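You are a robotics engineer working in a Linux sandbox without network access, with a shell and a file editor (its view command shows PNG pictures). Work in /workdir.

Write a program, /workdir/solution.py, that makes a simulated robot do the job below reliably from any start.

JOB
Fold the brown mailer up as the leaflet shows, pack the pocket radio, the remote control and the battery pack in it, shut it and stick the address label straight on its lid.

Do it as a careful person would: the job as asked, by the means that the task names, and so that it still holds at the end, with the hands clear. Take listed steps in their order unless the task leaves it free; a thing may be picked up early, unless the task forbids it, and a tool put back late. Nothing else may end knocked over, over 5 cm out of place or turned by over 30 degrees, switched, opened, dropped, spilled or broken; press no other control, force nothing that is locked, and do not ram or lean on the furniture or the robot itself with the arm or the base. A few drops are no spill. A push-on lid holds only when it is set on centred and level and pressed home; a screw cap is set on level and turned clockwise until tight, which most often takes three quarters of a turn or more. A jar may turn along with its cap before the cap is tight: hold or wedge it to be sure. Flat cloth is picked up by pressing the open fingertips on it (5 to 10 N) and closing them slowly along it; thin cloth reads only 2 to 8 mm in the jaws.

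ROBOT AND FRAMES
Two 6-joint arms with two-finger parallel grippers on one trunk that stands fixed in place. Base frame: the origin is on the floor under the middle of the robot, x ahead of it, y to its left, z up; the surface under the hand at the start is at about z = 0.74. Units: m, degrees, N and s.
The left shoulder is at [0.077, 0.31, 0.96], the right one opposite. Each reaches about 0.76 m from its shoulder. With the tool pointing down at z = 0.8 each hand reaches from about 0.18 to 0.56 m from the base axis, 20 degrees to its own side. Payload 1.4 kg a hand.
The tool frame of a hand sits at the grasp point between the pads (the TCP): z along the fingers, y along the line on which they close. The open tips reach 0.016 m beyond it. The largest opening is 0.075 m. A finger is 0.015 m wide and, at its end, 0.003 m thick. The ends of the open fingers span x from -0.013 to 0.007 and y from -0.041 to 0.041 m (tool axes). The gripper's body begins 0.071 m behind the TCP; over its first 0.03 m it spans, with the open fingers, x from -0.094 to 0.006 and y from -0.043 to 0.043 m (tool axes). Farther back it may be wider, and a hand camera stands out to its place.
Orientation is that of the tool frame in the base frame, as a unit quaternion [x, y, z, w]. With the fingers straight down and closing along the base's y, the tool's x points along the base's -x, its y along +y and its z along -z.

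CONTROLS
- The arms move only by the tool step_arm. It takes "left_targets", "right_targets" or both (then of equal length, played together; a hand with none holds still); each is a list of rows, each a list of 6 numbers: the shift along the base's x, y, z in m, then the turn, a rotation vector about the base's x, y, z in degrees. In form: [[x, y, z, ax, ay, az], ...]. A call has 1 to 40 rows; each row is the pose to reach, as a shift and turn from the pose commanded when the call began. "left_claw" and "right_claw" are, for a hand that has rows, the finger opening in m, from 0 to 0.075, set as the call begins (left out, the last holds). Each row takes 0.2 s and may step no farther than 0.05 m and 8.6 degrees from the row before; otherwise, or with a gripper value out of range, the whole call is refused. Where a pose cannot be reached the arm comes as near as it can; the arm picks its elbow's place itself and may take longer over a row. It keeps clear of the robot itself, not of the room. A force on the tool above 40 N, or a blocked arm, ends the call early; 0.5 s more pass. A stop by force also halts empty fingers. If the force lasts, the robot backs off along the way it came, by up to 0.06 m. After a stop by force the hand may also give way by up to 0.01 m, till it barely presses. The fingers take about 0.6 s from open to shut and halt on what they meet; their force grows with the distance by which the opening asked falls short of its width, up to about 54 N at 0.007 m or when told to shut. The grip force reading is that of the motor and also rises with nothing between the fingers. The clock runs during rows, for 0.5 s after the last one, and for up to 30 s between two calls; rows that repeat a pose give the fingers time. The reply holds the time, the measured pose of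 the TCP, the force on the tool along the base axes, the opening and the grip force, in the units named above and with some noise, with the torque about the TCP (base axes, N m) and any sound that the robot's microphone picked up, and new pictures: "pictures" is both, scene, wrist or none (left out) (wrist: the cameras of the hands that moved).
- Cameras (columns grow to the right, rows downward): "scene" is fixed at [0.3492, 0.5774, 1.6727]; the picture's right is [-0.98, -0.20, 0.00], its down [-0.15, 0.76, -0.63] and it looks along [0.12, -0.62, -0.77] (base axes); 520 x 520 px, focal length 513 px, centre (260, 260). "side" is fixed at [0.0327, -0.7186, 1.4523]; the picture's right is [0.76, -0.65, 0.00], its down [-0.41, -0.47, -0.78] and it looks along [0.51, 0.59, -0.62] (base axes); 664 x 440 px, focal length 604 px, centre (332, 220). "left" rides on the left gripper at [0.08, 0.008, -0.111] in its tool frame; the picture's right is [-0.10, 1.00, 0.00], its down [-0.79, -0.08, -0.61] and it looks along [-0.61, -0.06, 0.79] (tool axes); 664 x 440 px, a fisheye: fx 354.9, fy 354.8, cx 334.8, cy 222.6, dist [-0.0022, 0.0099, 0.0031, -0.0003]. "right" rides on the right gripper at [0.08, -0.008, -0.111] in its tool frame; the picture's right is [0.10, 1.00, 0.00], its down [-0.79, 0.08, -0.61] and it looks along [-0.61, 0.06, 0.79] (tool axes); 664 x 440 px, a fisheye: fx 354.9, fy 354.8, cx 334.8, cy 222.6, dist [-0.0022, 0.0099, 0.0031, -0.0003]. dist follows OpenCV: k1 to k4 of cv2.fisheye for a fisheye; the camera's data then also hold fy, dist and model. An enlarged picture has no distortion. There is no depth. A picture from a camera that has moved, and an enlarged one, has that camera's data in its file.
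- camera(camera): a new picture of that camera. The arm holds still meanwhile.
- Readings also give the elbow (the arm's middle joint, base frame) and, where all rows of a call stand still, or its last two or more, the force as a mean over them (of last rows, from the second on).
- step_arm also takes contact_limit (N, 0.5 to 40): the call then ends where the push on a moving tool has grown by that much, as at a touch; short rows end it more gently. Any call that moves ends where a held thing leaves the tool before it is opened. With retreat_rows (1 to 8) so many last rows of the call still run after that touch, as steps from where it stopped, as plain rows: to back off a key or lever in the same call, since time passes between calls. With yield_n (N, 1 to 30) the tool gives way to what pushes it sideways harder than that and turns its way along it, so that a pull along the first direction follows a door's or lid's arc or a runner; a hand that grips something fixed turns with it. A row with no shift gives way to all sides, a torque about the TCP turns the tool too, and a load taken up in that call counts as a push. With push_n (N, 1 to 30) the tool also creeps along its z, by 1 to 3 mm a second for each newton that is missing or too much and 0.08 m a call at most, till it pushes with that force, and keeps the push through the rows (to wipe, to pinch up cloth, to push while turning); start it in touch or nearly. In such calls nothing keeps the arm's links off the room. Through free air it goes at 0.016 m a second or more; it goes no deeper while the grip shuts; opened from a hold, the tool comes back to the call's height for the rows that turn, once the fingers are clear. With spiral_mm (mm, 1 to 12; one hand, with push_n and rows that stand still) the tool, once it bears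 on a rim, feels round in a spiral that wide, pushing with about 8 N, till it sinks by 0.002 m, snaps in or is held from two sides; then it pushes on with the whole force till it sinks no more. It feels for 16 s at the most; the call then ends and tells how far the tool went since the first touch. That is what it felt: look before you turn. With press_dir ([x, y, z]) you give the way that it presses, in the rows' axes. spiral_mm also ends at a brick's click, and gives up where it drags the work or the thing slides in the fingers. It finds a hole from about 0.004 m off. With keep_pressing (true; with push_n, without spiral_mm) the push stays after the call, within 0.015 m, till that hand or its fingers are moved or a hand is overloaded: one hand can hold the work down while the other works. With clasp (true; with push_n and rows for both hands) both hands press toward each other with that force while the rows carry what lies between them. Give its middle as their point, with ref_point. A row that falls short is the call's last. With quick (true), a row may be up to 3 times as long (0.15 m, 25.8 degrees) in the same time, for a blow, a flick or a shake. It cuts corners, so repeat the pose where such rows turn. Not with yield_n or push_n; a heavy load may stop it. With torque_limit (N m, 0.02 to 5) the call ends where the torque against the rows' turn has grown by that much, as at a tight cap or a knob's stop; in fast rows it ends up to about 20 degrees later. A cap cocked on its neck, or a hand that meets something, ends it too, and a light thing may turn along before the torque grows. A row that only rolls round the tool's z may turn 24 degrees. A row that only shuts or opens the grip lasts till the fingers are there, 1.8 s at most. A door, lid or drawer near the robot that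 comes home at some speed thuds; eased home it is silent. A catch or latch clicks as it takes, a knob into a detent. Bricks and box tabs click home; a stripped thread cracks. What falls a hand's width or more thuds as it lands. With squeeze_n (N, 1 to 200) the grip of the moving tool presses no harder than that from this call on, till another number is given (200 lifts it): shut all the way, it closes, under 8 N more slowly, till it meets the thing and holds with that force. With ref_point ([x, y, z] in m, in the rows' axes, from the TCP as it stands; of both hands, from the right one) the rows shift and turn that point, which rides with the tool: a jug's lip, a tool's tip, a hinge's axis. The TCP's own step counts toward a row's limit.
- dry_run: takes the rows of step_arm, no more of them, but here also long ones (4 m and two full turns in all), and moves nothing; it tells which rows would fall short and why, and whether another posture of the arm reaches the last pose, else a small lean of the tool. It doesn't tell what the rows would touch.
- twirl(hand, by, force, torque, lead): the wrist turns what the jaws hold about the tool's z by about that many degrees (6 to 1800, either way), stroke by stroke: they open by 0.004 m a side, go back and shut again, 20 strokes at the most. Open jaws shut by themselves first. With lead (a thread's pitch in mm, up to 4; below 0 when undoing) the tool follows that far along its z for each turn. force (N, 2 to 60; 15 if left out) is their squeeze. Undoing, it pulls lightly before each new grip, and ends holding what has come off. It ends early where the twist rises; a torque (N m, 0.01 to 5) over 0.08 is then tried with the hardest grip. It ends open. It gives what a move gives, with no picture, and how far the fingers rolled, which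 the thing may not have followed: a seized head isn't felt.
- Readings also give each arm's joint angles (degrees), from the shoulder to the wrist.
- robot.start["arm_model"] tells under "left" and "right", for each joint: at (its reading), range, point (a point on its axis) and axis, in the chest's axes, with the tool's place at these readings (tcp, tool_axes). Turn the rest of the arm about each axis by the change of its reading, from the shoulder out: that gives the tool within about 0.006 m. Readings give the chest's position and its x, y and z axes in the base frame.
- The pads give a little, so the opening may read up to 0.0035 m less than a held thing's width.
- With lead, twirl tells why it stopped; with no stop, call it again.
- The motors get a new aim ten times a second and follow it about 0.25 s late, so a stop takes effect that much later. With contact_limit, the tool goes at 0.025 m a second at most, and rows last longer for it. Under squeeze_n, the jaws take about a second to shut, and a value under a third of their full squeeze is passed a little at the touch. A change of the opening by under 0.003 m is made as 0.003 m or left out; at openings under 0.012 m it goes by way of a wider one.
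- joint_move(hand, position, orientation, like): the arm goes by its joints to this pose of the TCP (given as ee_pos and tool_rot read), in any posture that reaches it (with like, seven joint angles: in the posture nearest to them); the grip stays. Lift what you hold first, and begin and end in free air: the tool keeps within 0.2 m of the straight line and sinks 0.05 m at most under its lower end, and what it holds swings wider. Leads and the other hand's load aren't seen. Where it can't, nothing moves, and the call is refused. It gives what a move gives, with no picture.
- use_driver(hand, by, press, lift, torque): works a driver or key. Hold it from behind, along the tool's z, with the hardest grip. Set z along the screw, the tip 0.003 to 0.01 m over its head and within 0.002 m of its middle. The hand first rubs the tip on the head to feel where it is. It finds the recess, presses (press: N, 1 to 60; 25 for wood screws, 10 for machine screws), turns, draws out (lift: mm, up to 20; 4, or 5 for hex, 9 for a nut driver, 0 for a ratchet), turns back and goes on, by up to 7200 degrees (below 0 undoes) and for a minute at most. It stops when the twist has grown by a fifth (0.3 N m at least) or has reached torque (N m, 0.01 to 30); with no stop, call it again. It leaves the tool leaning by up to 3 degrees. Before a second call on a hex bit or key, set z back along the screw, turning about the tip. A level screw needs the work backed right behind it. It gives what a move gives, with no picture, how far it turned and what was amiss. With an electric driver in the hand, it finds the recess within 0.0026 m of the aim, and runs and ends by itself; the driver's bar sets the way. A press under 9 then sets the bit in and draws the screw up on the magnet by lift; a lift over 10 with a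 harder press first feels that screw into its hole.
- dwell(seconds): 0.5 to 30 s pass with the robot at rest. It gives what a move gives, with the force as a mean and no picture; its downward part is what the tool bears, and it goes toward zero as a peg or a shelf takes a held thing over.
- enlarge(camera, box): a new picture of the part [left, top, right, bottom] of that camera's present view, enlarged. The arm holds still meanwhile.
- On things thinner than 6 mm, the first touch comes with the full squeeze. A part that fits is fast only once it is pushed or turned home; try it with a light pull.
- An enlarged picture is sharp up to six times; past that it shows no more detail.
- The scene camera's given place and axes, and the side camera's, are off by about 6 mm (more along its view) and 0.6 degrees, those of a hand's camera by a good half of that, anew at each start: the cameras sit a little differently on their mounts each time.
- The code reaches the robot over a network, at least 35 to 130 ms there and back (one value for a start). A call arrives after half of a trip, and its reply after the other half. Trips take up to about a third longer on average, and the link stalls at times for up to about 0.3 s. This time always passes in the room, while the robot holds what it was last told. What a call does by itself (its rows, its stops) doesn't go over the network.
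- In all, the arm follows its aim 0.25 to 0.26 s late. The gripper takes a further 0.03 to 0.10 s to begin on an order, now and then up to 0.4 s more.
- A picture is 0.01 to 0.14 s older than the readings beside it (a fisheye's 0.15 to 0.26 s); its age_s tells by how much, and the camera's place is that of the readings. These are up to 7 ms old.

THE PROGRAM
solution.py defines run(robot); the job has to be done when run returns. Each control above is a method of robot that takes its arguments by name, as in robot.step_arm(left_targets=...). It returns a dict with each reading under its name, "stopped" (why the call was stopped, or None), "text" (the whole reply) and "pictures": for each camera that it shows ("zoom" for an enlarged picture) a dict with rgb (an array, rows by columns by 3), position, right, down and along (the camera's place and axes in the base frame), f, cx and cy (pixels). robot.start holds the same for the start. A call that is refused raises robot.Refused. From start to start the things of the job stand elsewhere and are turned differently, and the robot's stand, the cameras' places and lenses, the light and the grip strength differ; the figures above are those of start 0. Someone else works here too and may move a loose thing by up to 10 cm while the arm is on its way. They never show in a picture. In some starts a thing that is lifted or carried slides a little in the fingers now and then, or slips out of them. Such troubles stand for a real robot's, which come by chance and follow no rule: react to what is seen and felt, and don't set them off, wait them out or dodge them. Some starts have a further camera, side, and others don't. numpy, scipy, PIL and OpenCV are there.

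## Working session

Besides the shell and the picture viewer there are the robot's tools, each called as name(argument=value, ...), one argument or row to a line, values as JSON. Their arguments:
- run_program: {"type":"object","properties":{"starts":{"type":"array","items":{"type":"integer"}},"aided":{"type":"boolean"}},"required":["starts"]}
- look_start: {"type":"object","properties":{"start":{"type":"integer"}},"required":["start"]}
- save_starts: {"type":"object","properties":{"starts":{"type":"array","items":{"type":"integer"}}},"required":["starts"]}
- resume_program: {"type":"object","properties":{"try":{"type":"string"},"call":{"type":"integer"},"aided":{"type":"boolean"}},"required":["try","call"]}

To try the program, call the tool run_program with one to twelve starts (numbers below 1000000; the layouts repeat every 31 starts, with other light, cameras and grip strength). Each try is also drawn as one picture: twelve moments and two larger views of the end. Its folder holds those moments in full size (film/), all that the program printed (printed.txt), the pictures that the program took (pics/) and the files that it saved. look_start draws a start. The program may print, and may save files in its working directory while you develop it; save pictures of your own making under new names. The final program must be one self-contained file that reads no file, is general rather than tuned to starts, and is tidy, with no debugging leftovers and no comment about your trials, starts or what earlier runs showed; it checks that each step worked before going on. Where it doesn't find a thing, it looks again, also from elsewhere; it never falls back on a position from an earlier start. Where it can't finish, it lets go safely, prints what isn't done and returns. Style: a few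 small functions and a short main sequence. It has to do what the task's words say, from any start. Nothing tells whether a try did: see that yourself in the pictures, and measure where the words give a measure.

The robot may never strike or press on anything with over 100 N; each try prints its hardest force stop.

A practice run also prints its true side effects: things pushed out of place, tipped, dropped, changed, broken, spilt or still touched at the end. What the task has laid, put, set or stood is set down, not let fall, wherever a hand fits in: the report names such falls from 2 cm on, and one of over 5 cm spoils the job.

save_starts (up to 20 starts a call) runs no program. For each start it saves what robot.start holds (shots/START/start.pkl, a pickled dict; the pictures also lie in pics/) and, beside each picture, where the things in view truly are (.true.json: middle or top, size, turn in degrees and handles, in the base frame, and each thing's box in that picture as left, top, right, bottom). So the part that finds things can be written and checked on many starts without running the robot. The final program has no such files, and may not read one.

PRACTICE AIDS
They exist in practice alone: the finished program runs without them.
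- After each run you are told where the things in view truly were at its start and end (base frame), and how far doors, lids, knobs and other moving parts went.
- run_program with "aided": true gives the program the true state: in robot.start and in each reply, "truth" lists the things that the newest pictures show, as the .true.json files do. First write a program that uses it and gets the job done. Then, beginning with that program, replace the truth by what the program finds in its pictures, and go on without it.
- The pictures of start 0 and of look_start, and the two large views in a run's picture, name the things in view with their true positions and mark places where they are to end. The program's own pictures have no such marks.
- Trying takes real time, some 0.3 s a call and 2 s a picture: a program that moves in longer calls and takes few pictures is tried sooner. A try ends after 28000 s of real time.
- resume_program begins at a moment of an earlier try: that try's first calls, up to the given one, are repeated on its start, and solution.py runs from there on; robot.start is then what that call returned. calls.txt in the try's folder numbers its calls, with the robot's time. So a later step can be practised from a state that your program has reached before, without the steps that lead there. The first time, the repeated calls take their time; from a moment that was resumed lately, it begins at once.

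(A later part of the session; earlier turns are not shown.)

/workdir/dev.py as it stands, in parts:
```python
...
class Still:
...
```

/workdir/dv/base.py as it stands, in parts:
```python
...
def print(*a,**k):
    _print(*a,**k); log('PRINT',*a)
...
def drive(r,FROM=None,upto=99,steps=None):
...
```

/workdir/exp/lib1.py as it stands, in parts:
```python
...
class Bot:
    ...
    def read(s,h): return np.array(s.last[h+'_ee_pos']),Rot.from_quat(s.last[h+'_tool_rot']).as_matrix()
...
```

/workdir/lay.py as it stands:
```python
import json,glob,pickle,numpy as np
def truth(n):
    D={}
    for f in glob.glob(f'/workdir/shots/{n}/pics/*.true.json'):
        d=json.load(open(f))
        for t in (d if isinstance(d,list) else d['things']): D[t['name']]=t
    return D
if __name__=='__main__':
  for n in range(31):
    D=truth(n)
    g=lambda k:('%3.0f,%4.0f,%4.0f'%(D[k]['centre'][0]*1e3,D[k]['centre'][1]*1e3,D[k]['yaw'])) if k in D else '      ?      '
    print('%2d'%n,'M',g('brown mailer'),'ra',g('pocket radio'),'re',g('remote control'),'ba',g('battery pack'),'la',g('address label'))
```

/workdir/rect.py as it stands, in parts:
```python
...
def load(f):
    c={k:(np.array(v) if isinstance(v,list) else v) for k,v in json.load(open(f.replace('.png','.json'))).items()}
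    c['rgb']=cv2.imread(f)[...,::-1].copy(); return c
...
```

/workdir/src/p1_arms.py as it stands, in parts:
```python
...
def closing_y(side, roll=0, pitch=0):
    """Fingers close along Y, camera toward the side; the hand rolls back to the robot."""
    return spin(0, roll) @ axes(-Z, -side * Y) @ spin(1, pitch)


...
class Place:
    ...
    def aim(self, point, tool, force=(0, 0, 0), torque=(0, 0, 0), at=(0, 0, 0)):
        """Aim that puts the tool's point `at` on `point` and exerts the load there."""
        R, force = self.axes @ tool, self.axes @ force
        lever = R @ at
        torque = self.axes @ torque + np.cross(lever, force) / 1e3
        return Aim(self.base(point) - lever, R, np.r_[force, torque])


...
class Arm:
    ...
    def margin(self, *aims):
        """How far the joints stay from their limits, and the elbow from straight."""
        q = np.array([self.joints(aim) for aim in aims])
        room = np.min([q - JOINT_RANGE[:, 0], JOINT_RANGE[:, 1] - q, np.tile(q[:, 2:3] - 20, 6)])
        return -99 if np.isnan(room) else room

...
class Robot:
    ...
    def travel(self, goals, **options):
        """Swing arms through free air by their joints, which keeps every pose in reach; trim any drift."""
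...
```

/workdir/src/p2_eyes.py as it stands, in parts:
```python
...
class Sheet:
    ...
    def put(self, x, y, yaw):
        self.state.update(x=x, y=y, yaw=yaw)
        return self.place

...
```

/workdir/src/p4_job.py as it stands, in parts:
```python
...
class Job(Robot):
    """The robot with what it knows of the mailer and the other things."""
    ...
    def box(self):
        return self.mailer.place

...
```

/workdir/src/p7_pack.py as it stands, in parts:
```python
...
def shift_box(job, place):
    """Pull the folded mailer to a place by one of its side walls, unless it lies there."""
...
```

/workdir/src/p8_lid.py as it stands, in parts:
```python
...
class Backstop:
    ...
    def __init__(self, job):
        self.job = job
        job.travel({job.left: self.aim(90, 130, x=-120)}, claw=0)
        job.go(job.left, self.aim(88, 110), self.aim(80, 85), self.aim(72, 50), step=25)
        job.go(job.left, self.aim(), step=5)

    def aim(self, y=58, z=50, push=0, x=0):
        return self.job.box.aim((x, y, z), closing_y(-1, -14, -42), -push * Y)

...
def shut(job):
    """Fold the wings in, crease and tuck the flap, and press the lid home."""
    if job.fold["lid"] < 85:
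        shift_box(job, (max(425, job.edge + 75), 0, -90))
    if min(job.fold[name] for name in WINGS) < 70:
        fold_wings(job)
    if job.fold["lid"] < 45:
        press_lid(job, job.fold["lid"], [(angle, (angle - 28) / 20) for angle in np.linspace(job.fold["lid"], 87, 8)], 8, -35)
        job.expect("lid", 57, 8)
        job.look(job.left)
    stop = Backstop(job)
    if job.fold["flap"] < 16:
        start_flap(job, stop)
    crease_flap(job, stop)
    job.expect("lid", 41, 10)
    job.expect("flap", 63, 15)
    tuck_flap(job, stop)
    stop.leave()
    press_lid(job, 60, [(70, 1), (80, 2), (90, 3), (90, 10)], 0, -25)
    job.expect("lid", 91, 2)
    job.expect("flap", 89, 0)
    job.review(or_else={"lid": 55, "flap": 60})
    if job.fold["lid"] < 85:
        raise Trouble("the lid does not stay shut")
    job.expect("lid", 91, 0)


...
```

```bash
cd /workdir && cat src/p6_sides.py
```

```text
# ---------------------------------------------------------------- ears and side walls

def beside(job, arm, x, z, lean, opening=0, force=(0, 0), y=-15, pitch=-28):
    """Aim for a hand's inner finger at its side wall; x and the force count outward and up."""
    s = arm.side
    return job.box.aim((s * x, y, z), closing_x(s, lean, pitch), (s * force[0], 0, force[1]), at=(0, s * opening / 2, 0))


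def back_axes(angle):
    """Directions up the back wall and out of its inner face."""
    return vec(0, cos(angle), sin(angle)), vec(0, -sin(angle), cos(angle))


def grab_front(job, arm):
    """Take the upright front wall between the fingers."""
    angle = job.fold["front"]

    def aim(radius):
        return job.box.aim(FRONT + arm.side * 55 * X + radius * ray(angle), closing_y(arm.side, 90 - angle, -26))

    job.travel({arm: aim(120)}, claw=35)
    job.go(arm, aim(33), step=20)
    job.go(arm, claw=0, squeeze=200, rest=3)
    if arm.opening < 1:
        raise Trouble("the fingers missed the front wall")
    return Pinch(job, arm, -26)


def side_place(job, arm):
    """Where the mailer gives a hand room to work at its side."""
    x, now = max(395, job.edge + 75), job.box.pose
    if arm is job.left:
        return x, roomy_y(job, x, -90, -70), -90
    things = neighbours(job)[:, :2]

    def merit(pose):
        job.mailer.put(*pose)
        aims = [beside(job, arm, *point, 50, y=-25) for point in ((270, 55), (250, 27), (215, 20))]
        room = headroom(job, arm, aims + [ear_aim(job, arm, 0, 20, shift=30 * X + 15 * Z)])
        card = job.mailer.posed(job.fold)[0]
        gap = np.linalg.norm(card[card[:, 2] < TABLE + 25, None, :2] - things, axis=2).min()
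        return min(room, 15) + min(gap, 15) / 2 - abs(pose[1]) / 25 - abs(pose[2] + 90) / 5 - (pose[0] - x) / 10

    best = max(product((x, x + 20), range(-20, 141, 16), (-98, -90)), key=merit)
    job.mailer.put(*now)
    return best


def ear_aim(job, arm, angle, gap=6, push=0, shift=0):
    """Aim for the shut fingers behind a back ear that is folded by that angle."""
    out, (up, inward) = arm.side * X, back_axes(job.fold["back"])
    along, ahead = out * cos(angle) + inward * sin(angle), inward * cos(angle) - out * sin(angle)
    bearing = np.interp(angle, (0, 40, 80, 110, 140), (5, 15, 45, 62, 72))
    return job.box.aim(BACK + 95 * out + 30 * up + 37 * along - gap * ahead + shift,
                       pointing(arm.side, np.interp(angle, (80, 140), (55, 42)), bearing, -X), push * ahead)


def fold_back_ear(job, arm, top):
    """Sweep a back ear round, well past square."""
    name, out, aim = arm.name + " back ear", arm.side * X, partial(ear_aim, job, arm)
    start = max(0, job.fold[name] - 10)
    job.travel({arm: aim(start, 20, shift=55 * out + 85 * Z)}, claw=0)
    job.go(arm, aim(start, 20, shift=30 * out + 15 * Z), aim(start, 20), step=20)
    job.go(arm, *[aim(angle, 6, 2.5) for angle in np.arange(start, 81, 10)],
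           *[aim(angle, 4, 4) for angle in np.linspace(90, top, 6)], step=12, rest=10)
    job.go(arm, *map(aim, np.linspace(top, 65, 6)), aim(60, 20, shift=10 * out + 45 * Z), step=12)


def fold_front_ear(job, arm, top):
    """The same for a front ear, with the front wall held just short of upright."""
    name, out = arm.name + " front ear", arm.side * X
    start = job.fold[name]

    def aim(angle, height=34, push=0):
        across, inward = 30 * cos(angle) + 13 * sin(angle), 30 * sin(angle) - 9 * cos(angle)
        return job.box.aim(FRONT + (95 + across) * out + height * ray(83) + inward * ray(173), closing_y(arm.side, 7, -35),
                           push * (ray(173) * cos(angle) - out * sin(angle)))

    job.travel({arm: aim(start - 30, 110)}, claw=0)
    job.go(arm, aim(start - 30), step=20)
    job.go(arm, *[aim(angle, push=2) for angle in np.linspace(start - 15, top, 12)], step=12, rest=4)
    job.go(arm, *map(aim, np.linspace(top, 65, 6)), aim(60, 110), step=12)


def raise_outer(job, arm, pinch):
    """Lift the mailer by its front wall, slip the fingers under the side panel and bend that up."""
    def aim(*where, **more):
        return beside(job, arm, *where, **more)

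    held = pinch.aim(83, 8)
    job.travel({arm: aim(275, 120, 30)}, claw=0)
    job.move({pinch.arm: [held.slack(), held.shifted(50 * Z)], arm: [arm.aim, aim(270, 55, 50, y=-25)]})
    job.go(arm, aim(250, 27, 50, y=-25), aim(215, 20, 50, y=-25), step=15)
    job.move({pinch.arm: [held.slack(), held], arm: [aim(213, 32, 50, y=-20), aim(205, 55, 50)]}, step=10)
    job.go(arm, aim(182, 85, 50), aim(140, 92, 50, force=(-1.5, 0)), aim(100, 85, 50, force=(-2, 0)), step=15, rest=12)
    job.go(arm, aim(140, 90, 50), aim(190, 70, 50), aim(235, 110, 45), aim(220, 170, 35), step=20)
    job.expect(arm.name + " outer", 40, 15)
    job.expect(arm.name + " top", 3, 5)


def fold_side(job, arm):
    """Fold one side's ears in and its outer wall up, while the other hand holds the front wall."""
    pinch = grab_front(job, job.other(arm))
    pinch.slide(*side_place(job, arm), 83)
    for part, fold, top in ("front ear", fold_front_ear, 158), ("back ear", fold_back_ear, 146):
        name = f"{arm.name} {part}"
        for more in 0, 6, 10:
            before = job.fold[name]
            if before < 74:
                fold(job, arm, top + more)
                job.expect(name, 80, 0)
                job.step_back(arm, claw=75)
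                pinch.steady(83)
                job.expect(name, job.ear_angle(name) or before, 0)
        if job.fold[name] < 66:
            raise Trouble(f"the {name} would not fold")
    name = arm.name + " outer"
    if job.fold[name] < 28:
        raise_outer(job, arm, pinch)
    pinch.release()
    job.review(or_else={name: 0})
    if job.fold[name] < 28:
        raise Trouble(f"the {name} wall would not come up")


def roll_inner(job, arm, steady):
    """Stand the outer wall up and roll the inner wall over it, until both lie between the fingers."""
    def aim(x, *where, **more):
        return beside(job, arm, x, *where, y=np.interp(x, (100, 200), (6, -15)), pitch=np.interp(x, (100, 200), (-37, -28)), **more)

    def over(bend, push=2):
        x, z = min(89, 92 - 45 * sin(bend)), 70 + 45 * cos(bend) + np.interp(bend, (100, 150, 180), (0, 6, 8))
        lean = np.interp(bend, (50, 90, 120, 150, 180), (50, 35, 22, 10, 0))
        return aim(x, z, lean, min(70, (100 - x) / cos(lean)), (-push * cos(bend), -push * sin(bend) - 1))

    job.travel({arm: aim(235, 165, 35)}, claw=0)
    if job.fold[arm.name + " top"] + job.fold[arm.name + " inner"] < 45:
        job.go(arm, aim(250, 100, 45), aim(240, 55, 50), aim(195, 50, 50), aim(180, 85, 50))
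        job.go(arm, aim(140, 95, 50, force=(-1.5, 0)), aim(102, 105, 50, force=(-2, 0)), step=12)
    else:
        job.go(arm, aim(175, 108, 50, 70), claw=70)
    job.move({arm: [aim(102, 105, 50, 70, (-2, 0))], job.other(arm): [steady]}, claw={arm: 70}, step=12, rest=1)
    job.go(arm, aim(80, 104, 50, 70, (-2, 0)), over(55), step=12)
    job.go(arm, over(70), over(85), over(100), claw=60, step=12)
    for bends in (110, 120, 130), (140, 150, 160), (170, 180, 180):
        job.go(arm, *[over(bend, 0) for bend in bends], claw=0, squeeze=20, step=6, rest=2)


def seat_tabs(job, arm):
    """Squeeze the double wall and shear its inner layer down until the tabs click into their slots."""
    def shear(*stages, **options):
        for lean, push in stages:
            job.go(arm, beside(job, arm, 95 - .6 * lean, 31, lean, 0, (0, -push), 6, -37), rest=2, **options)

    clicks = job.clicks
    for _ in range(3):
        shear((2, 0), (2, 0), claw=0, squeeze=200)
        if arm.opening > 12:
            shear((5, 0), (8, 0))
        shear((0, 0), claw=0, squeeze=20)
        shear((0, 8), (-4, 12), (-8, 12), (-12, 12), (-12, 18))
        shear((-6, 0), (3, 0), claw=24)
        if job.clicks > clicks:
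            break
    shear((3, 0), claw=0, squeeze=200)
    shear((-2, 12), (-6, 15), (-10, 15))
    shear((-2, 0), claw=30)
    job.go(arm, beside(job, arm, 95, 120, 0))


def hold_back_ear(job, arm):
    """Draw the back wall upright by its folded ear; returns the aim that holds it firmly there."""
    start = job.fold["back"]

    def aim(wall, push=0, back=0, x=97):
        (up, inward), tool = back_axes(wall), closing_x(1, 0, 39 - wall)
        return job.box.aim(BACK + arm.side * x * X + 42 * up + 24 * inward - back * tool[:, 2], tool, (0, 0, -push),
                           (0, -arm.side * push / 25, 0))

    pinch = grab_front(job, job.other(arm))
    pinch.slide(max(400, job.fold["x"]), np.clip(job.fold["y"], -20, 50), -90, 85)
    job.travel({arm: aim(start, back=130, x=104)}, claw=35)
    job.go(arm, aim(start, back=50, x=104), aim(start, x=104), step=20)
    job.go(arm, aim(start, x=100), claw=0, squeeze=200, rest=3)
    if arm.opening < 1:
        raise Trouble("the fingers missed the back ear")
    job.go(arm, *[aim(wall, 14 * share) for wall, share in np.linspace((start, 0), (82, 1), 8)[1:]], rest=2)
    job.expect("back", 82, 6)
    pinch.release()
    job.step_back(pinch.arm, claw=75)
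    job.look(pinch.arm)
    return aim(88 + (82 - job.fold["back"]) / 2, 16)


def hold_side(job, arm, place, push):
    """Take a finished side wall between the fingers, slide the mailer to a place and bear down."""
    def aim(z, down=0):
        return beside(job, arm, 95, z, 0, force=(0, -down), y=-5, pitch=-45)

    job.travel({arm: aim(125)}, claw=35)
    job.go(arm, aim(35), step=20)
    job.go(arm, claw=0, squeeze=200, rest=3)
    if not 5 < arm.opening < 14:
        raise Trouble("the fingers missed the side wall")
    job.mailer.put(*place)
    job.go(arm, aim(35), aim(35, push), step=15, turn=4, rest=1)
    return arm.aim


def leave_side(job, arm):
    job.go(arm, arm.aim.slack())
    job.go(arm, claw=25, rest=1)
    job.go(arm, arm.aim.shifted(30 * Z - job.box.axes @ Y * 10), beside(job, arm, 96, 125, 0, y=-5, pitch=-38))


def lock_side(job, arm):
    """Roll one inner wall over and lock it, while the other hand keeps the front and back walls up."""
    other, names = job.other(arm), [f"{arm.name} {part}" for part in ("outer", "top", "inner")]
    if job.fold[names[0]] > 80:
        return
    second = job.fold[other.name + " outer"] > 80
    steady = hold_side(job, other, side_place(job, arm), 12) if second else hold_back_ear(job, other)
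    if second:
        job.step_back(arm, claw=75)
        job.look(arm)
    roll_inner(job, arm, steady)
    for name in names:
        job.expect(name, 90, 8)
    if not second:
        job.expect("back", 88, 4)
    seat_tabs(job, arm)
    leave_side(job, other)
    job.review(or_else=dict.fromkeys(names, 45) | ({} if second else {"back": 50}))
    if job.fold[names[0]] < 80:
        raise Trouble(f"the {arm.name} side wall did not lock")
    for name in *names, arm.name + " front ear", arm.name + " back ear":
        job.expect(name, 90, 0)
    for name in "front", "back":
        job.expect(name, 89, 0)
    job.expect("lid", 2, 4)


def fold_left(job):
    fold_side(job, job.left)


def fold_right(job):
    fold_side(job, job.right)


def lock_left(job):
    lock_side(job, job.left)


def lock_right(job):
    lock_side(job, job.right)
```

```bash
cd /workdir && cat > /tmp/t1.py <<'E'
from dev import *
job=Job(Still(14))
for bx in (405,415,425):
  job.mailer.put(bx,0,-90)
  for roll,pitch in ((-14,-42),(-9,-38),(-9,-48),(-14,-52),(0,-42)):
    print(bx,roll,pitch,[round(job.left.margin(job.box.aim(p,closing_y(-1,roll,pitch)))) for p in ((-120,90,130),(0,88,110),(0,80,85),(0,72,50),(0,58,50))])
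E
python3 /tmp/t1.py 2>&1 | tail -20 || true; PYTHONPATH=/workdir python3 /tmp/t1.py
```

```text
405 -14 -42 [9, 20, 28, 37, 41]
405 -9 -38 [17, 25, 33, 41, 45]
405 -9 -48 [23, 39, 42, 42, 42]
405 -14 -52 [15, 36, 36, 36, 36]
405 0 -42 [36, 47, 51, 51, 52]
415 -14 -42 [6, 9, 24, 34, 38]
415 -9 -38 [14, 20, 30, 38, 42]
415 -9 -48 [20, 36, 42, 42, 42]
415 -14 -52 [12, 33, 36, 36, 36]
415 0 -42 [34, 45, 51, 51, 51]
425 -14 -42 [0, -99, 14, 27, 35]
425 -9 -38 [11, 8, 23, 34, 39]
425 -9 -48 [17, 31, 39, 41, 42]
425 -14 -52 [9, 25, 34, 36, 36]
425 0 -42 [32, 42, 49, 51, 51]
  File "/tmp/t1.py", line 1, in <module>
    from dev import *
  File "/workdir/dev.py", line 2, in <module>
    for f in sorted(glob.glob('/workdir/src/p*.py')): exec(compile(open(f).read(),f,'exec'))
                                                      ~~~~^^^^^^^^^^^^^^^^^^^^^^^^^^^^^^^^^^
  File "/workdir/src/p1_arms.py", line 13, in <module>
    import cv2
ModuleNotFoundError: No module named 'cv2'
```

```bash
cd /workdir && python3 - <<'E'
import re
p='src/p8_lid.py'; s=open(p).read()
s=s.replace("closing_y(-1, -14, -42)","closing_y(-1, -9, -44)").replace("shift_box(job, (max(425, job.edge + 75), 0, -90))","shift_box(job, (max(415, job.edge + 75), 0, -90))")
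open(p,'w').write(s)
E
python3 -c "
import pickle;E=pickle.load(open('edges.pkl','rb'));print([round(e) for e in (E.values() if hasattr(E,'values') else E)])"; ./dr -later
```

```text
[300, 190, 284, 244, 200, 276, 288, 240, 250, 238, 306, 280, 188, 264, 238, 244, 190, 352, 204, 196, 346, 246, 202, 194, 196, 268, 198, 190, 190, 254, 260]
calls 50 rows 590
calls 50 rows 585
hold_side:202<shift_box:11<shut:118 lhand:flap n31 2:2 4:2 | lfing:flap n1 20:4
fold_wings:30<shut:120 LR n31 0:10 2:10
fold_wings:31<shut:120 larm:body n29 0:31 2:31 | rarm:body n29 0:31 2:31
fold_wings:32<shut:120 LR n31 0:34 2:34
fold_wings:33<shut:120 LR n31 0:34 2:34
fold_wings:34<shut:120 LR n31 0:24 2:24
press_lid:52<shut:122 rhand:flap n31 0:1 2:1
press_lid:53<shut:122 rhand:flap n31 0:0 2:0
__init__:62<shut:125 LR n31 0:24 2:24
__init__:63<shut:125 LR n31 0:28 2:28
push:71<start_flap:89<shut:127 rhand:flap n31 0:1 2:1
push:71<start_flap:91<shut:127 rhand:flap n31 0:1 2:1
push:71<crease_flap:100<shut:128 rhand:flap n31 0:1 2:1
push:71<crease_flap:101<shut:128 rhand:flap n31 0:1 2:1
push:71<tuck_flap:109<shut:131 lhand:lid n31 0:3 2:3
push:71<tuck_flap:110<shut:131 lhand:lid n31 0:3 2:3 | LR n31 0:29 2:29
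push:71<tuck_flap:111<shut:131 lhand:lid n31 0:3 2:3 | LR n31 0:31 2:31 | rhand:flap n31 0:1 2:1
push:71<tuck_flap:112<shut:131 rhand:flap n31 0:1 2:1 | lhand:lid n31 0:3 2:3
press_lid:52<shut:133 rhand:flap n31 0:1 2:1
press_lid:53<shut:133 rhand:flap n31 0:1 2:1
peel_label:163<stick_label:179 rhand:body n6 18:14 4:26 | rarm:body n1 18:19
peel_label:165<stick_label:179 rhand:body n1 18:21 | rarm:body n1 18:26
stick_label:195 r margin n4 22:2 28:2
stick_label TROUBLE the right arm can't reach [ 35 n1 26:0 | TROUBLE the right arm can't reach [ 43 n1 25:0
stick_label:194 r margin n1 5:4
stick_label:188 rhand:feeder n2 19:7 27:7
peel_label:160<stick_label:179 r margin n1 25:1
```

```bash
cd /workdir && python3 - <<'E'
p='src/p8_lid.py'; s=open(p).read()
s=s.replace("closing_y(-1, -9, -44)","closing_y(-1, np.interp(z, (50, 110), (-14, -7)), -44)")
s=s.replace("""        job.travel({job.left: self.aim(90, 130, x=-120)}, claw=0)
""","""        job.travel({job.left: self.aim(90, 130, x=-120), job.right: job.box.aim((20, -125, 165), closing_y(1, 15, -25))}, claw=0)
""")
open(p,'w').write(s)
E
cat > dv/w.py <<'E'
def attempt(job,step,_a=attempt):
    return step(job)
WATCH={'shut'}; CAMS=['scene']
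def run(r): drive(r,FROM='119',steps=[shut,stick_label])
E
./b w; ls runs | tail -5
```

```text
1846 solution.py
115_start14
116_start14
117_start14
118_start14
119_start14
```

resume_program(
  try="119_start14",
  call=422,
  aided=true,
)

```text
start 14: the program ran to its end; ended at 626 s after 26 calls; force stops 0; side effects: ml box right dust is still touched; ml box left dust is still touched; ml box flap is still touched; picture: runs/120_start14/film.png
truly, at the start (base frame, m): brown mailer middle [0.376, -0.081, 0.741], turned -82.0 degrees; pocket radio middle [0.334, 0.216, 0.748], turned -82.0 degrees; brown mailer inside top [0.38, -0.08, 0.743], turned -82.0 degrees; remote control middle [0.462, 0.275, 0.748], turned -116.0 degrees; battery pack middle [0.545, 0.192, 0.748], turned -96.0 degrees; address label middle [0.449, -0.428, 0.815], turned -71.0 degrees; brown mailer front wall middle [0.289, -0.093, 0.741], turned to 0.0 degrees (shut 90.0, open 0.0); brown mailer right front ear middle [0.306, -0.21, 0.741], turned to -0.0 degrees (shut 90.0, open 0.0); brown mailer right outer wall middle [0.393, -0.212, 0.741], turned to -0.0 degrees (shut 90.0, open 0.0); brown mailer left front ear middle [0.274, 0.025, 0.741], turned to -0.0 degrees (shut 90.0, open 0.0); brown mailer right wall top middle [0.398, -0.249, 0.741], turned to 0.0 degrees (shut 90.0, open 0.0); brown mailer back wall middle [0.463, -0.069, 0.741], turned to -0.0 degrees (shut 90.0, open 0.0); brown mailer left outer wall middle [0.358, 0.05, 0.741], turned to -0.0 degrees (shut 90.0, open 0.0); brown mailer right back ear middle [0.477, -0.187, 0.741], turned to 0.0 degrees (shut 90.0, open 0.0); brown mailer right inner wall middle [0.403, -0.286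, 0.741], turned to 0.0 degrees (shut 90.0, open 0.0); brown mailer left wall top middle [0.353, 0.087, 0.741], turned to 0.0 degrees (shut 90.0, open 0.0)
truly, at the end (base frame, m): brown mailer middle [0.421, 0.0, 0.742], turned -89.0 degrees; pocket radio middle [0.428, -0.002, 0.751], turned -89.0 degrees; brown mailer inside top [0.425, 0.0, 0.743], turned -89.0 degrees; remote control middle [0.426, -0.006, 0.767], turned 91.0 degrees; battery pack middle [0.427, -0.002, 0.782], turned -90.0 degrees; address label middle [0.449, -0.428, 0.815], turned -71.0 degrees; brown mailer right lid wing middle [0.446, -0.086, 0.858], turned to 91.0 degrees (shut 90.0, open 0.0); brown mailer left lid wing middle [0.442, 0.088, 0.858], turned to 90.4 degrees (shut 90.0, open 0.0); brown mailer right wall top middle [0.423, -0.095, 0.81], turned to 85.8 degrees (shut 90.0, open 0.0); brown mailer left wall top middle [0.419, 0.095, 0.81], turned to 85.8 degrees (shut 90.0, open 0.0); brown mailer lid middle [0.469, 0.001, 0.862], turned to 6.9 degrees (shut 90.0, open 0.0); brown mailer right inner wall middle [0.423, -0.091, 0.777], turned to 93.6 degrees (shut 90.0, open 0.0); brown mailer right outer wall middle [0.423, -0.098, 0.776], turned to 89.6 degrees (shut 90.0, open 0.0); brown mailer tuck flap middle [0.461, 0.001, 0.944], turned to -3.0 degrees (shut 90.0, open 0.0); brown mailer right front ear middle [0.392, -0.095, 0.774], turned to 89.5 degrees (shut 90.0, open 0.0); brown mailer left inner wall middle [0.419, 0.092, 0.777], turned to 93.6 degrees (shut 90.0, open 0.0)
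truly, parts that move: brown mailer front wall turns from 90 (shut) to 0 (open) degrees: 0 at the start, 0 to 89.3 on the way, 89.3 at the end; brown mailer right front ear turns from 90 (shut) to 0 (open) degrees: -0 at the start, -0 to 89.5 on the way, 89.5 at the end; brown mailer right outer wall turns from 90 (shut) to 0 (open) degrees: -0 at the start, -0 to 90.3 on the way, 89.6 at the end; brown mailer left front ear turns from 90 (shut) to 0 (open) degrees: -0 at the start, -0 to -0 on the way, -0 at the end; brown mailer right wall top turns from 90 (shut) to 0 (open) degrees: 0 at the start, 0 to 86.5 on the way, 85.8 at the end; brown mailer back wall turns from 90 (shut) to 0 (open) degrees: -0 at the start, -0 to 89.7 on the way, 89.7 at the end; brown mailer left outer wall turns from 90 (shut) to 0 (open) degrees: -0 at the start, -0 to 89.9 on the way, 89.6 at the end; brown mailer right back ear turns from 90 (shut) to 0 (open) degrees: 0 at the start, 0 to 0 on the way, 0 at the end
FAILED 8 shut stopped in row 18 (left hand): the arm was blocked (arm near the other arm); the commanded pose is now the measured one
```

```bash
cd /workdir && cut -c1-220 runs/120_start14/log.txt | tail -30; grep -n "def wings" -A32 exp/s4.py exp/s3.py | cut -c1-220 | head -60
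```

```text
STEP 8 shut
  #423 t603 hold_side:1315<shift_box:1382<shut:1623 L[-95  -5 125]>[-94  -5 126] o35.0 f[0 1 0] s2   
    W li=6 [-2. 10.  1.]
  #425 t604 hold_side:1316<shift_box:1382<shut:1623 L[-95  -5  35]>[-94  -4  36] o35.0 f[0 0 0] s2   
    W li=6 [-2. 10.  1.]
  #427 t606 hold_side:1317<shift_box:1382<shut:1623 L[-95  -5  35]>[-93  -3  37] o8.7 f[0 0 0] s2   
    W li=6 [1. 3. 1.]
  #429 t608 hold_side:1321<shift_box:1382<shut:1623 L[-95  -5  35]>[-95  -2  36] o8.7 f[1 1 0] s3   
    W li=6 [-4. -1. -1.]
  #431 t609 leave_side:1326<shift_box:1383<shut:1623 L[-95  -5  35]>[-95  -2  36] o8.7 f[1 1 0] s3   
    W li=6 [-4. -1. -1.]
  #433 t610 leave_side:1327<shift_box:1383<shut:1623 L[-95  -5  35]>[-96  -3  36] o24.6 f[0 0 0] s2   
    W li=6 [-4. -1. -1.]
  #435 t612 leave_side:1328<shift_box:1383<shut:1623 L[-96  -5 125]>[-96  -5 126] o24.6 f[0 0 0] s3   
    W li=6 [-4. -1. -1.]
  #437 t614 shift_box:1384<shut:1623 L[-190  -35  150]>[-190  -34  153] o74.8 f[ 0  0 -1] s1 R[190 -35 150]>[191 -36 148] o74.8 f[0 0 1] s3   
    W li=6 [-4. -1. -1.]
LOOK 0 #440 shift_box:1384<shut:1623 m0.91 0.5s [415.   0. -90.] > [421.1  -1.8 -89.8] err [ 2.1 -2.8 -0.8] fr=89>89(?)~1 ba=89>89(?)~0 li=4>7(6)~0 Lfrea=90>90(?)~0 Rfrea=90>90(?)~0 Lbaea=90>90(?)~0 Rbaea=90>90(?)~0 Lou=
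  #441 t618 fold_wings:1530<shut:1625 L[-199   40  193]>[-199   42  194] o39.8 f[ 0  1 -2] s5 R[199  40 193]>[200  40 193] o39.8 f[0 0 0] s5   
    W li=6 [ 2. -3. -1.]
  #443 t620 fold_wings:1531<shut:1625 L[-131   46  140]>[-131   47  142] o39.8 f[ 1  1 -2] s2 R[131  46 140]>[132  47 139] o39.8 f[ 0  0 -1] s1   
    W li=6 [ 2. -3. -1.]
  #445 t622 fold_wings:1532<shut:1625 L[-131   46  140]>[-131   47  142] o2.0 f[ 1  1 -2] s3 R[131  46 140]>[132  47 138] o2.0 f[0 0 0] s3   
    W li=6 [ 2. -3.  0.]
  #447 t626 fold_wings:1535<shut:1625 L[-83   3 135]>[-91   6 137] o2.0 f[0 0 0] s2 R[ 83   3 135]>[ 89   5 134] o2.0 f[0 0 0] s2  !! stopped in row 18 (left hand): the arm was blocked (arm near the other arm); the comma
    W Rwi=91 Lwi=90 li=7 [ 0. -2. -1.]
PRINT FAILED 8 shut stopped in row 18 (left hand): the arm was blocked (arm near the other arm); the commanded pose is now the measured one
FAILED stopped in row 18 (left hand): the arm was blocked (arm near the other arm); the commanded pose is now the measured one
exp/s3.py:20:def wings(b,t0,t1=50,lean=52,top=102):
exp/s3.py-21-    def P(sg,t,ph,d,s,F=0,G=0,out=0):
exp/s3.py-22-        o=1.4+out; X=87.3+d*cd(ph)+(o+2)*sd(ph); m=d*sd(ph)-(o+6)*cd(ph); mm=lidpt(t,0,0,1)-lidpt(t,0,0,0)
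exp/s3.py-23-        return b.W(lidpt(t,sg*X,s,m),z=tilt(lean,90+sg*78),y=(-1,0,0),F=F*(mm*cd(ph)-np.array([sg,0,0])*sd(ph))+G*mm)
exp/s3.py-24-    both=lambda f,**k:b.go(left=f(-1),right=f(1),**k)
exp/s3.py-25-    show=lambda tag:(print(tag,np.round(tip(b,'left')),np.round(tip(b,'right')),end=' '),allang(b))
exp/s3.py-26-    both(lambda sg:[P(sg,t0,0,110,90,out=-40),P(sg,t0,0,90,62,out=14),P(sg,t0,0,52,62,out=12)],left_claw=0,right_claw=0); show('behind')
exp/s3.py-27-    for A in ((0,10,20,30,45),(60,75,90,top)):
exp/s3.py-28-        both(lambda sg:[P(sg,t0,a,np.interp(a,[0,60,100],[52,34,28]),np.interp(a,[0,100],[62,70]),F=a/40) for a in A],step=.008,hold=1); show(A[-1])
exp/s3.py-29-    for A in np.array_split(np.linspace(t0,t1,10),2):
exp/s3.py-30-        both(lambda sg:[P(sg,t,top,28,70,F=3,G=.6) for t in A],step=.008,hold=2); show(A[-1])
exp/s3.py-31-    both(lambda sg:[P(sg,t1,top,28,70,out=25),P(sg,t1,90,28,110,out=90)],step=.015); show('rest')
exp/s3.py:32:def wings(b,t0,t1=42,top=96,p=34,s=68,d=42,cx=.415):
exp/s3.py-33-    def P(sg,t,ph,out=0,k=0):
exp/s3.py-34-        dl=np.array([0,-sd(t),cd(t)]); m=np.array([0,-cd(t),-sd(t)]); w=np.array([sg,0,0])*cd(ph)+m*sd(ph)
exp/s3.py-35-        z=-(dl*cd(p)+w*sd(p)); x=w*cd(p)-dl*sd(p)
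exp/s3.py-36-        return b.W(np.array([sg*87.3,54,69.5])+s*dl+d*w-z*out,z=z,y=np.cross(z,x),F=(0,0,-1.5*k),T=k*(-sg*dl*.2*np.radians(.47*ph)+np.array([.18*np.radians(.47*t),0,0])))
exp/s3.py-37-    both=lambda f,**k:b.go(left=f(-1),right=f(1),**k)
exp/s3.py-38-    show=lambda tag:(print(tag,np.round(tip(b,'left')),np.round(tip(b,'right')),b.last['left_opening'],b.last['right_opening'],end=' '),allang(b))
exp/s3.py-39-    both(lambda sg:[P(sg,t0,0,70)],left_claw=.04,right_claw=.04); both(lambda sg:[P(sg,t0,0)],step=.015)
exp/s3.py-40-    both(lambda sg:[P(sg,t0,0)],left_claw=0,right_claw=0,squeeze_n=200,hold=3); show('pinch')
exp/s3.py-41-    b.c[:2]=cx,0
exp/s3.py-42-    both(lambda sg:[P(sg,t0,a,k=1) for a in np.linspace(0,top,9)],hold=1); show('fold')
exp/s3.py-43-    for A in np.array_split(np.linspace(t0,t1,10),2):
exp/s3.py-44-        both(lambda sg:[P(sg,t,top,k=1) for t in A],step=.008,hold=2); show(A[-1])
exp/s3.py-45-    both(lambda sg:[P(sg,t1,92)],left_claw=.02,right_claw=.02,hold=2); both(lambda sg:[P(sg,t1,92,30)],step=.012); show('rest')
exp/s3.py-46-    b.go(left=[b.W((-190,-80,150),z=tilt(45,50),y=(-1,0,0))],right=[b.W((190,-80,150),z=tilt(45,130),y=(-1,0,0))]); show('off')
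exp/s3.py-47-def back_off(b,h,out,w=.02):
exp/s3.py-48-    p,Q,F=b.aim[h]; b.go(**{h:[(p,Q,F*0)],h+'_claw':w},hold=2); sg=1 if h=='right' else -1; u=b.M@[0,-sd(out),cd(out)]; b.go(**{h:[(p+u*.028,Q,F*0),(p+u*.03+b.M@[sg*.07,.02,0],Q,F*0)]},step=.015)
exp/s3.py-49-def flap(b,h,t0=42,X=10,d=47):
exp/s3.py-50-    o='left' if h=='right' else 'right'; sg=1 if h=='right' else -1; W=b.W
exp/s3.py-51-    def H(sg,pitch,roll=0): R=rv([roll,0,0])@frame((0,0,-1),(0,-sg,0))@rv([0,pitch,0]); return dict(z=R[:,2],y=R[:,1])
exp/s3.py-52-    def P(t,ph,off=0,k=0):
exp/s3.py-53-        a=t+ph; u=np.array([0,-sd(a),cd(a)]); n=np.array([0,cd(a),sd(a)]); N=.35*np.radians(.47*ph+2)/(d/1e3)
exp/s3.py-54-        Ml=.36*np.radians(.45*t); Tt=(N*(d+105*cd(ph))/1e3-Ml)/(.105*max(.3,sd(ph))); Tt=np.clip(Tt,-N,N)
exp/s3.py-55-        return W(lidpt(t,sg*X,105,0)+u*d+n*(3.5+off),F=k*(-n*N-u*Tt),**H(sg,-35,8))
exp/s3.py-56-    show=lambda tag:(print(tag,np.round(tip(b,h)),np.round(tip(b,o)),end=' '),allang(b))
exp/s3.py-57-    back_off(b,h,30); b.go(**{h:[W((sg*165,-10,160),z=tilt(45,90+sg*45),y=(-1,0,0)),W((sg*120,-20,215),**H(sg,-35,8)),P(t0,0,25)],h+'_claw':0}); b.go(**{h:[P(t0,0,-2,1)]},step=.008); show('on')
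exp/s3.py-58-    back_off(b,o,30); b.go(**{o:[W((-sg*170,0,140),z=tilt(45,90-sg*45),y=(-1,0,0)),W((-sg*150,70,110),**H(-sg,-35)),W((sg*(X+5),78,90),**H(-sg,-25))],o+'_claw':0})
exp/s3.py-59-    b.go(**{o:[W((sg*(X+5),78,54),**H(-sg,-25)),W((sg*(X+5),60,54),**H(-sg,-25))]},step=.01); show('stop')
exp/s3.py-60-    p,Q,F=b.aim[o]
exp/s3.py-61-    for seg in (((52,12),(62,25),(63,40)),((60,55),(55,70),(50,85)),((48,100),(47,114)),((56,114),(68,112))):
exp/s3.py-62-        way=[P(t,ph,0,1) for t,ph in seg]
exp/s3.py-63-        b.go(**{h:way,o:[(p,Q,np.r_[-b.M[:,1]*(way[-1][2][:3]@b.M[:,1]),0,0,0])]},step=.005,hold=1); show(seg[-1])
exp/s3.py-64-    b.go(**{h:[P(68,112,25)],o:[(p,Q,F*0)]},step=.008); show('rest')
--
exp/s3.py:73:def wings(b,t0,t1=49,t2=29,top=96,p=28,s=71,d=44,cx=.425):
exp/s3.py-74-    def P(sg,t,ph,out=0,k=0,up=0,X=0):
exp/s3.py-75-        dl=np.array([0,-sd(t),cd(t)]); m=np.array([0,-cd(t),-sd(t)]); w=np.array([sg,0,0])*cd(ph)+m*sd(ph)
exp/s3.py-76-        z=-(dl*cd(p)+w*sd(p)); x=w*cd(p)-dl*sd(p)
exp/s3.py-77-        return b.W(np.array([sg*(87.3+X),54,69.5])+(s+up)*dl+d*w-z*out,z=z,y=np.cross(z,x),F=(0,0,-1.5*k),T=k*(-sg*dl*.2*np.radians(.47*ph)+np.array([.18*np.radians(.47*t),0,0])))
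exp/s3.py-78-    both=lambda f,**k:b.go(left=f(-1),right=f(1),**k)
exp/s3.py-79-    show=lambda tag:(print(tag,np.round(tip(b,'left')),np.round(tip(b,'right')),b.last['left_opening'],b.last['right_opening'],end=' '),allang(b))
exp/s3.py-80-    both(lambda sg:[P(sg,t0,0,70)],left_claw=.04,right_claw=.04); both(lambda sg:[P(sg,t0,0)],step=.015)
exp/s3.py-81-    both(lambda sg:[P(sg,t0,0)],left_claw=0,right_claw=0,squeeze_n=200,hold=3); show('pinch')
exp/s3.py-82-    b.c[:2]=cx,0
exp/s3.py-83-    both(lambda sg:[P(sg,t0,a,k=1) for a in np.linspace(0,top,9)],hold=1); show('fold')
exp/s3.py-84-    both(lambda sg:[P(sg,t,top,k=1) for t in np.linspace(t0,t1,10)],step=.008,hold=12); show(t1)
exp/s3.py-85-    both(lambda sg:[P(sg,t,90) for t in np.linspace(t1,t2,5)],step=.008)
exp/s3.py-86-    both(lambda sg:[P(sg,t2,88)],left_claw=.024,right_claw=.024,hold=2); both(lambda sg:[P(sg,t2,88,40),P(sg,t2,88,40,X=70)],step=.015); show('rest')
```

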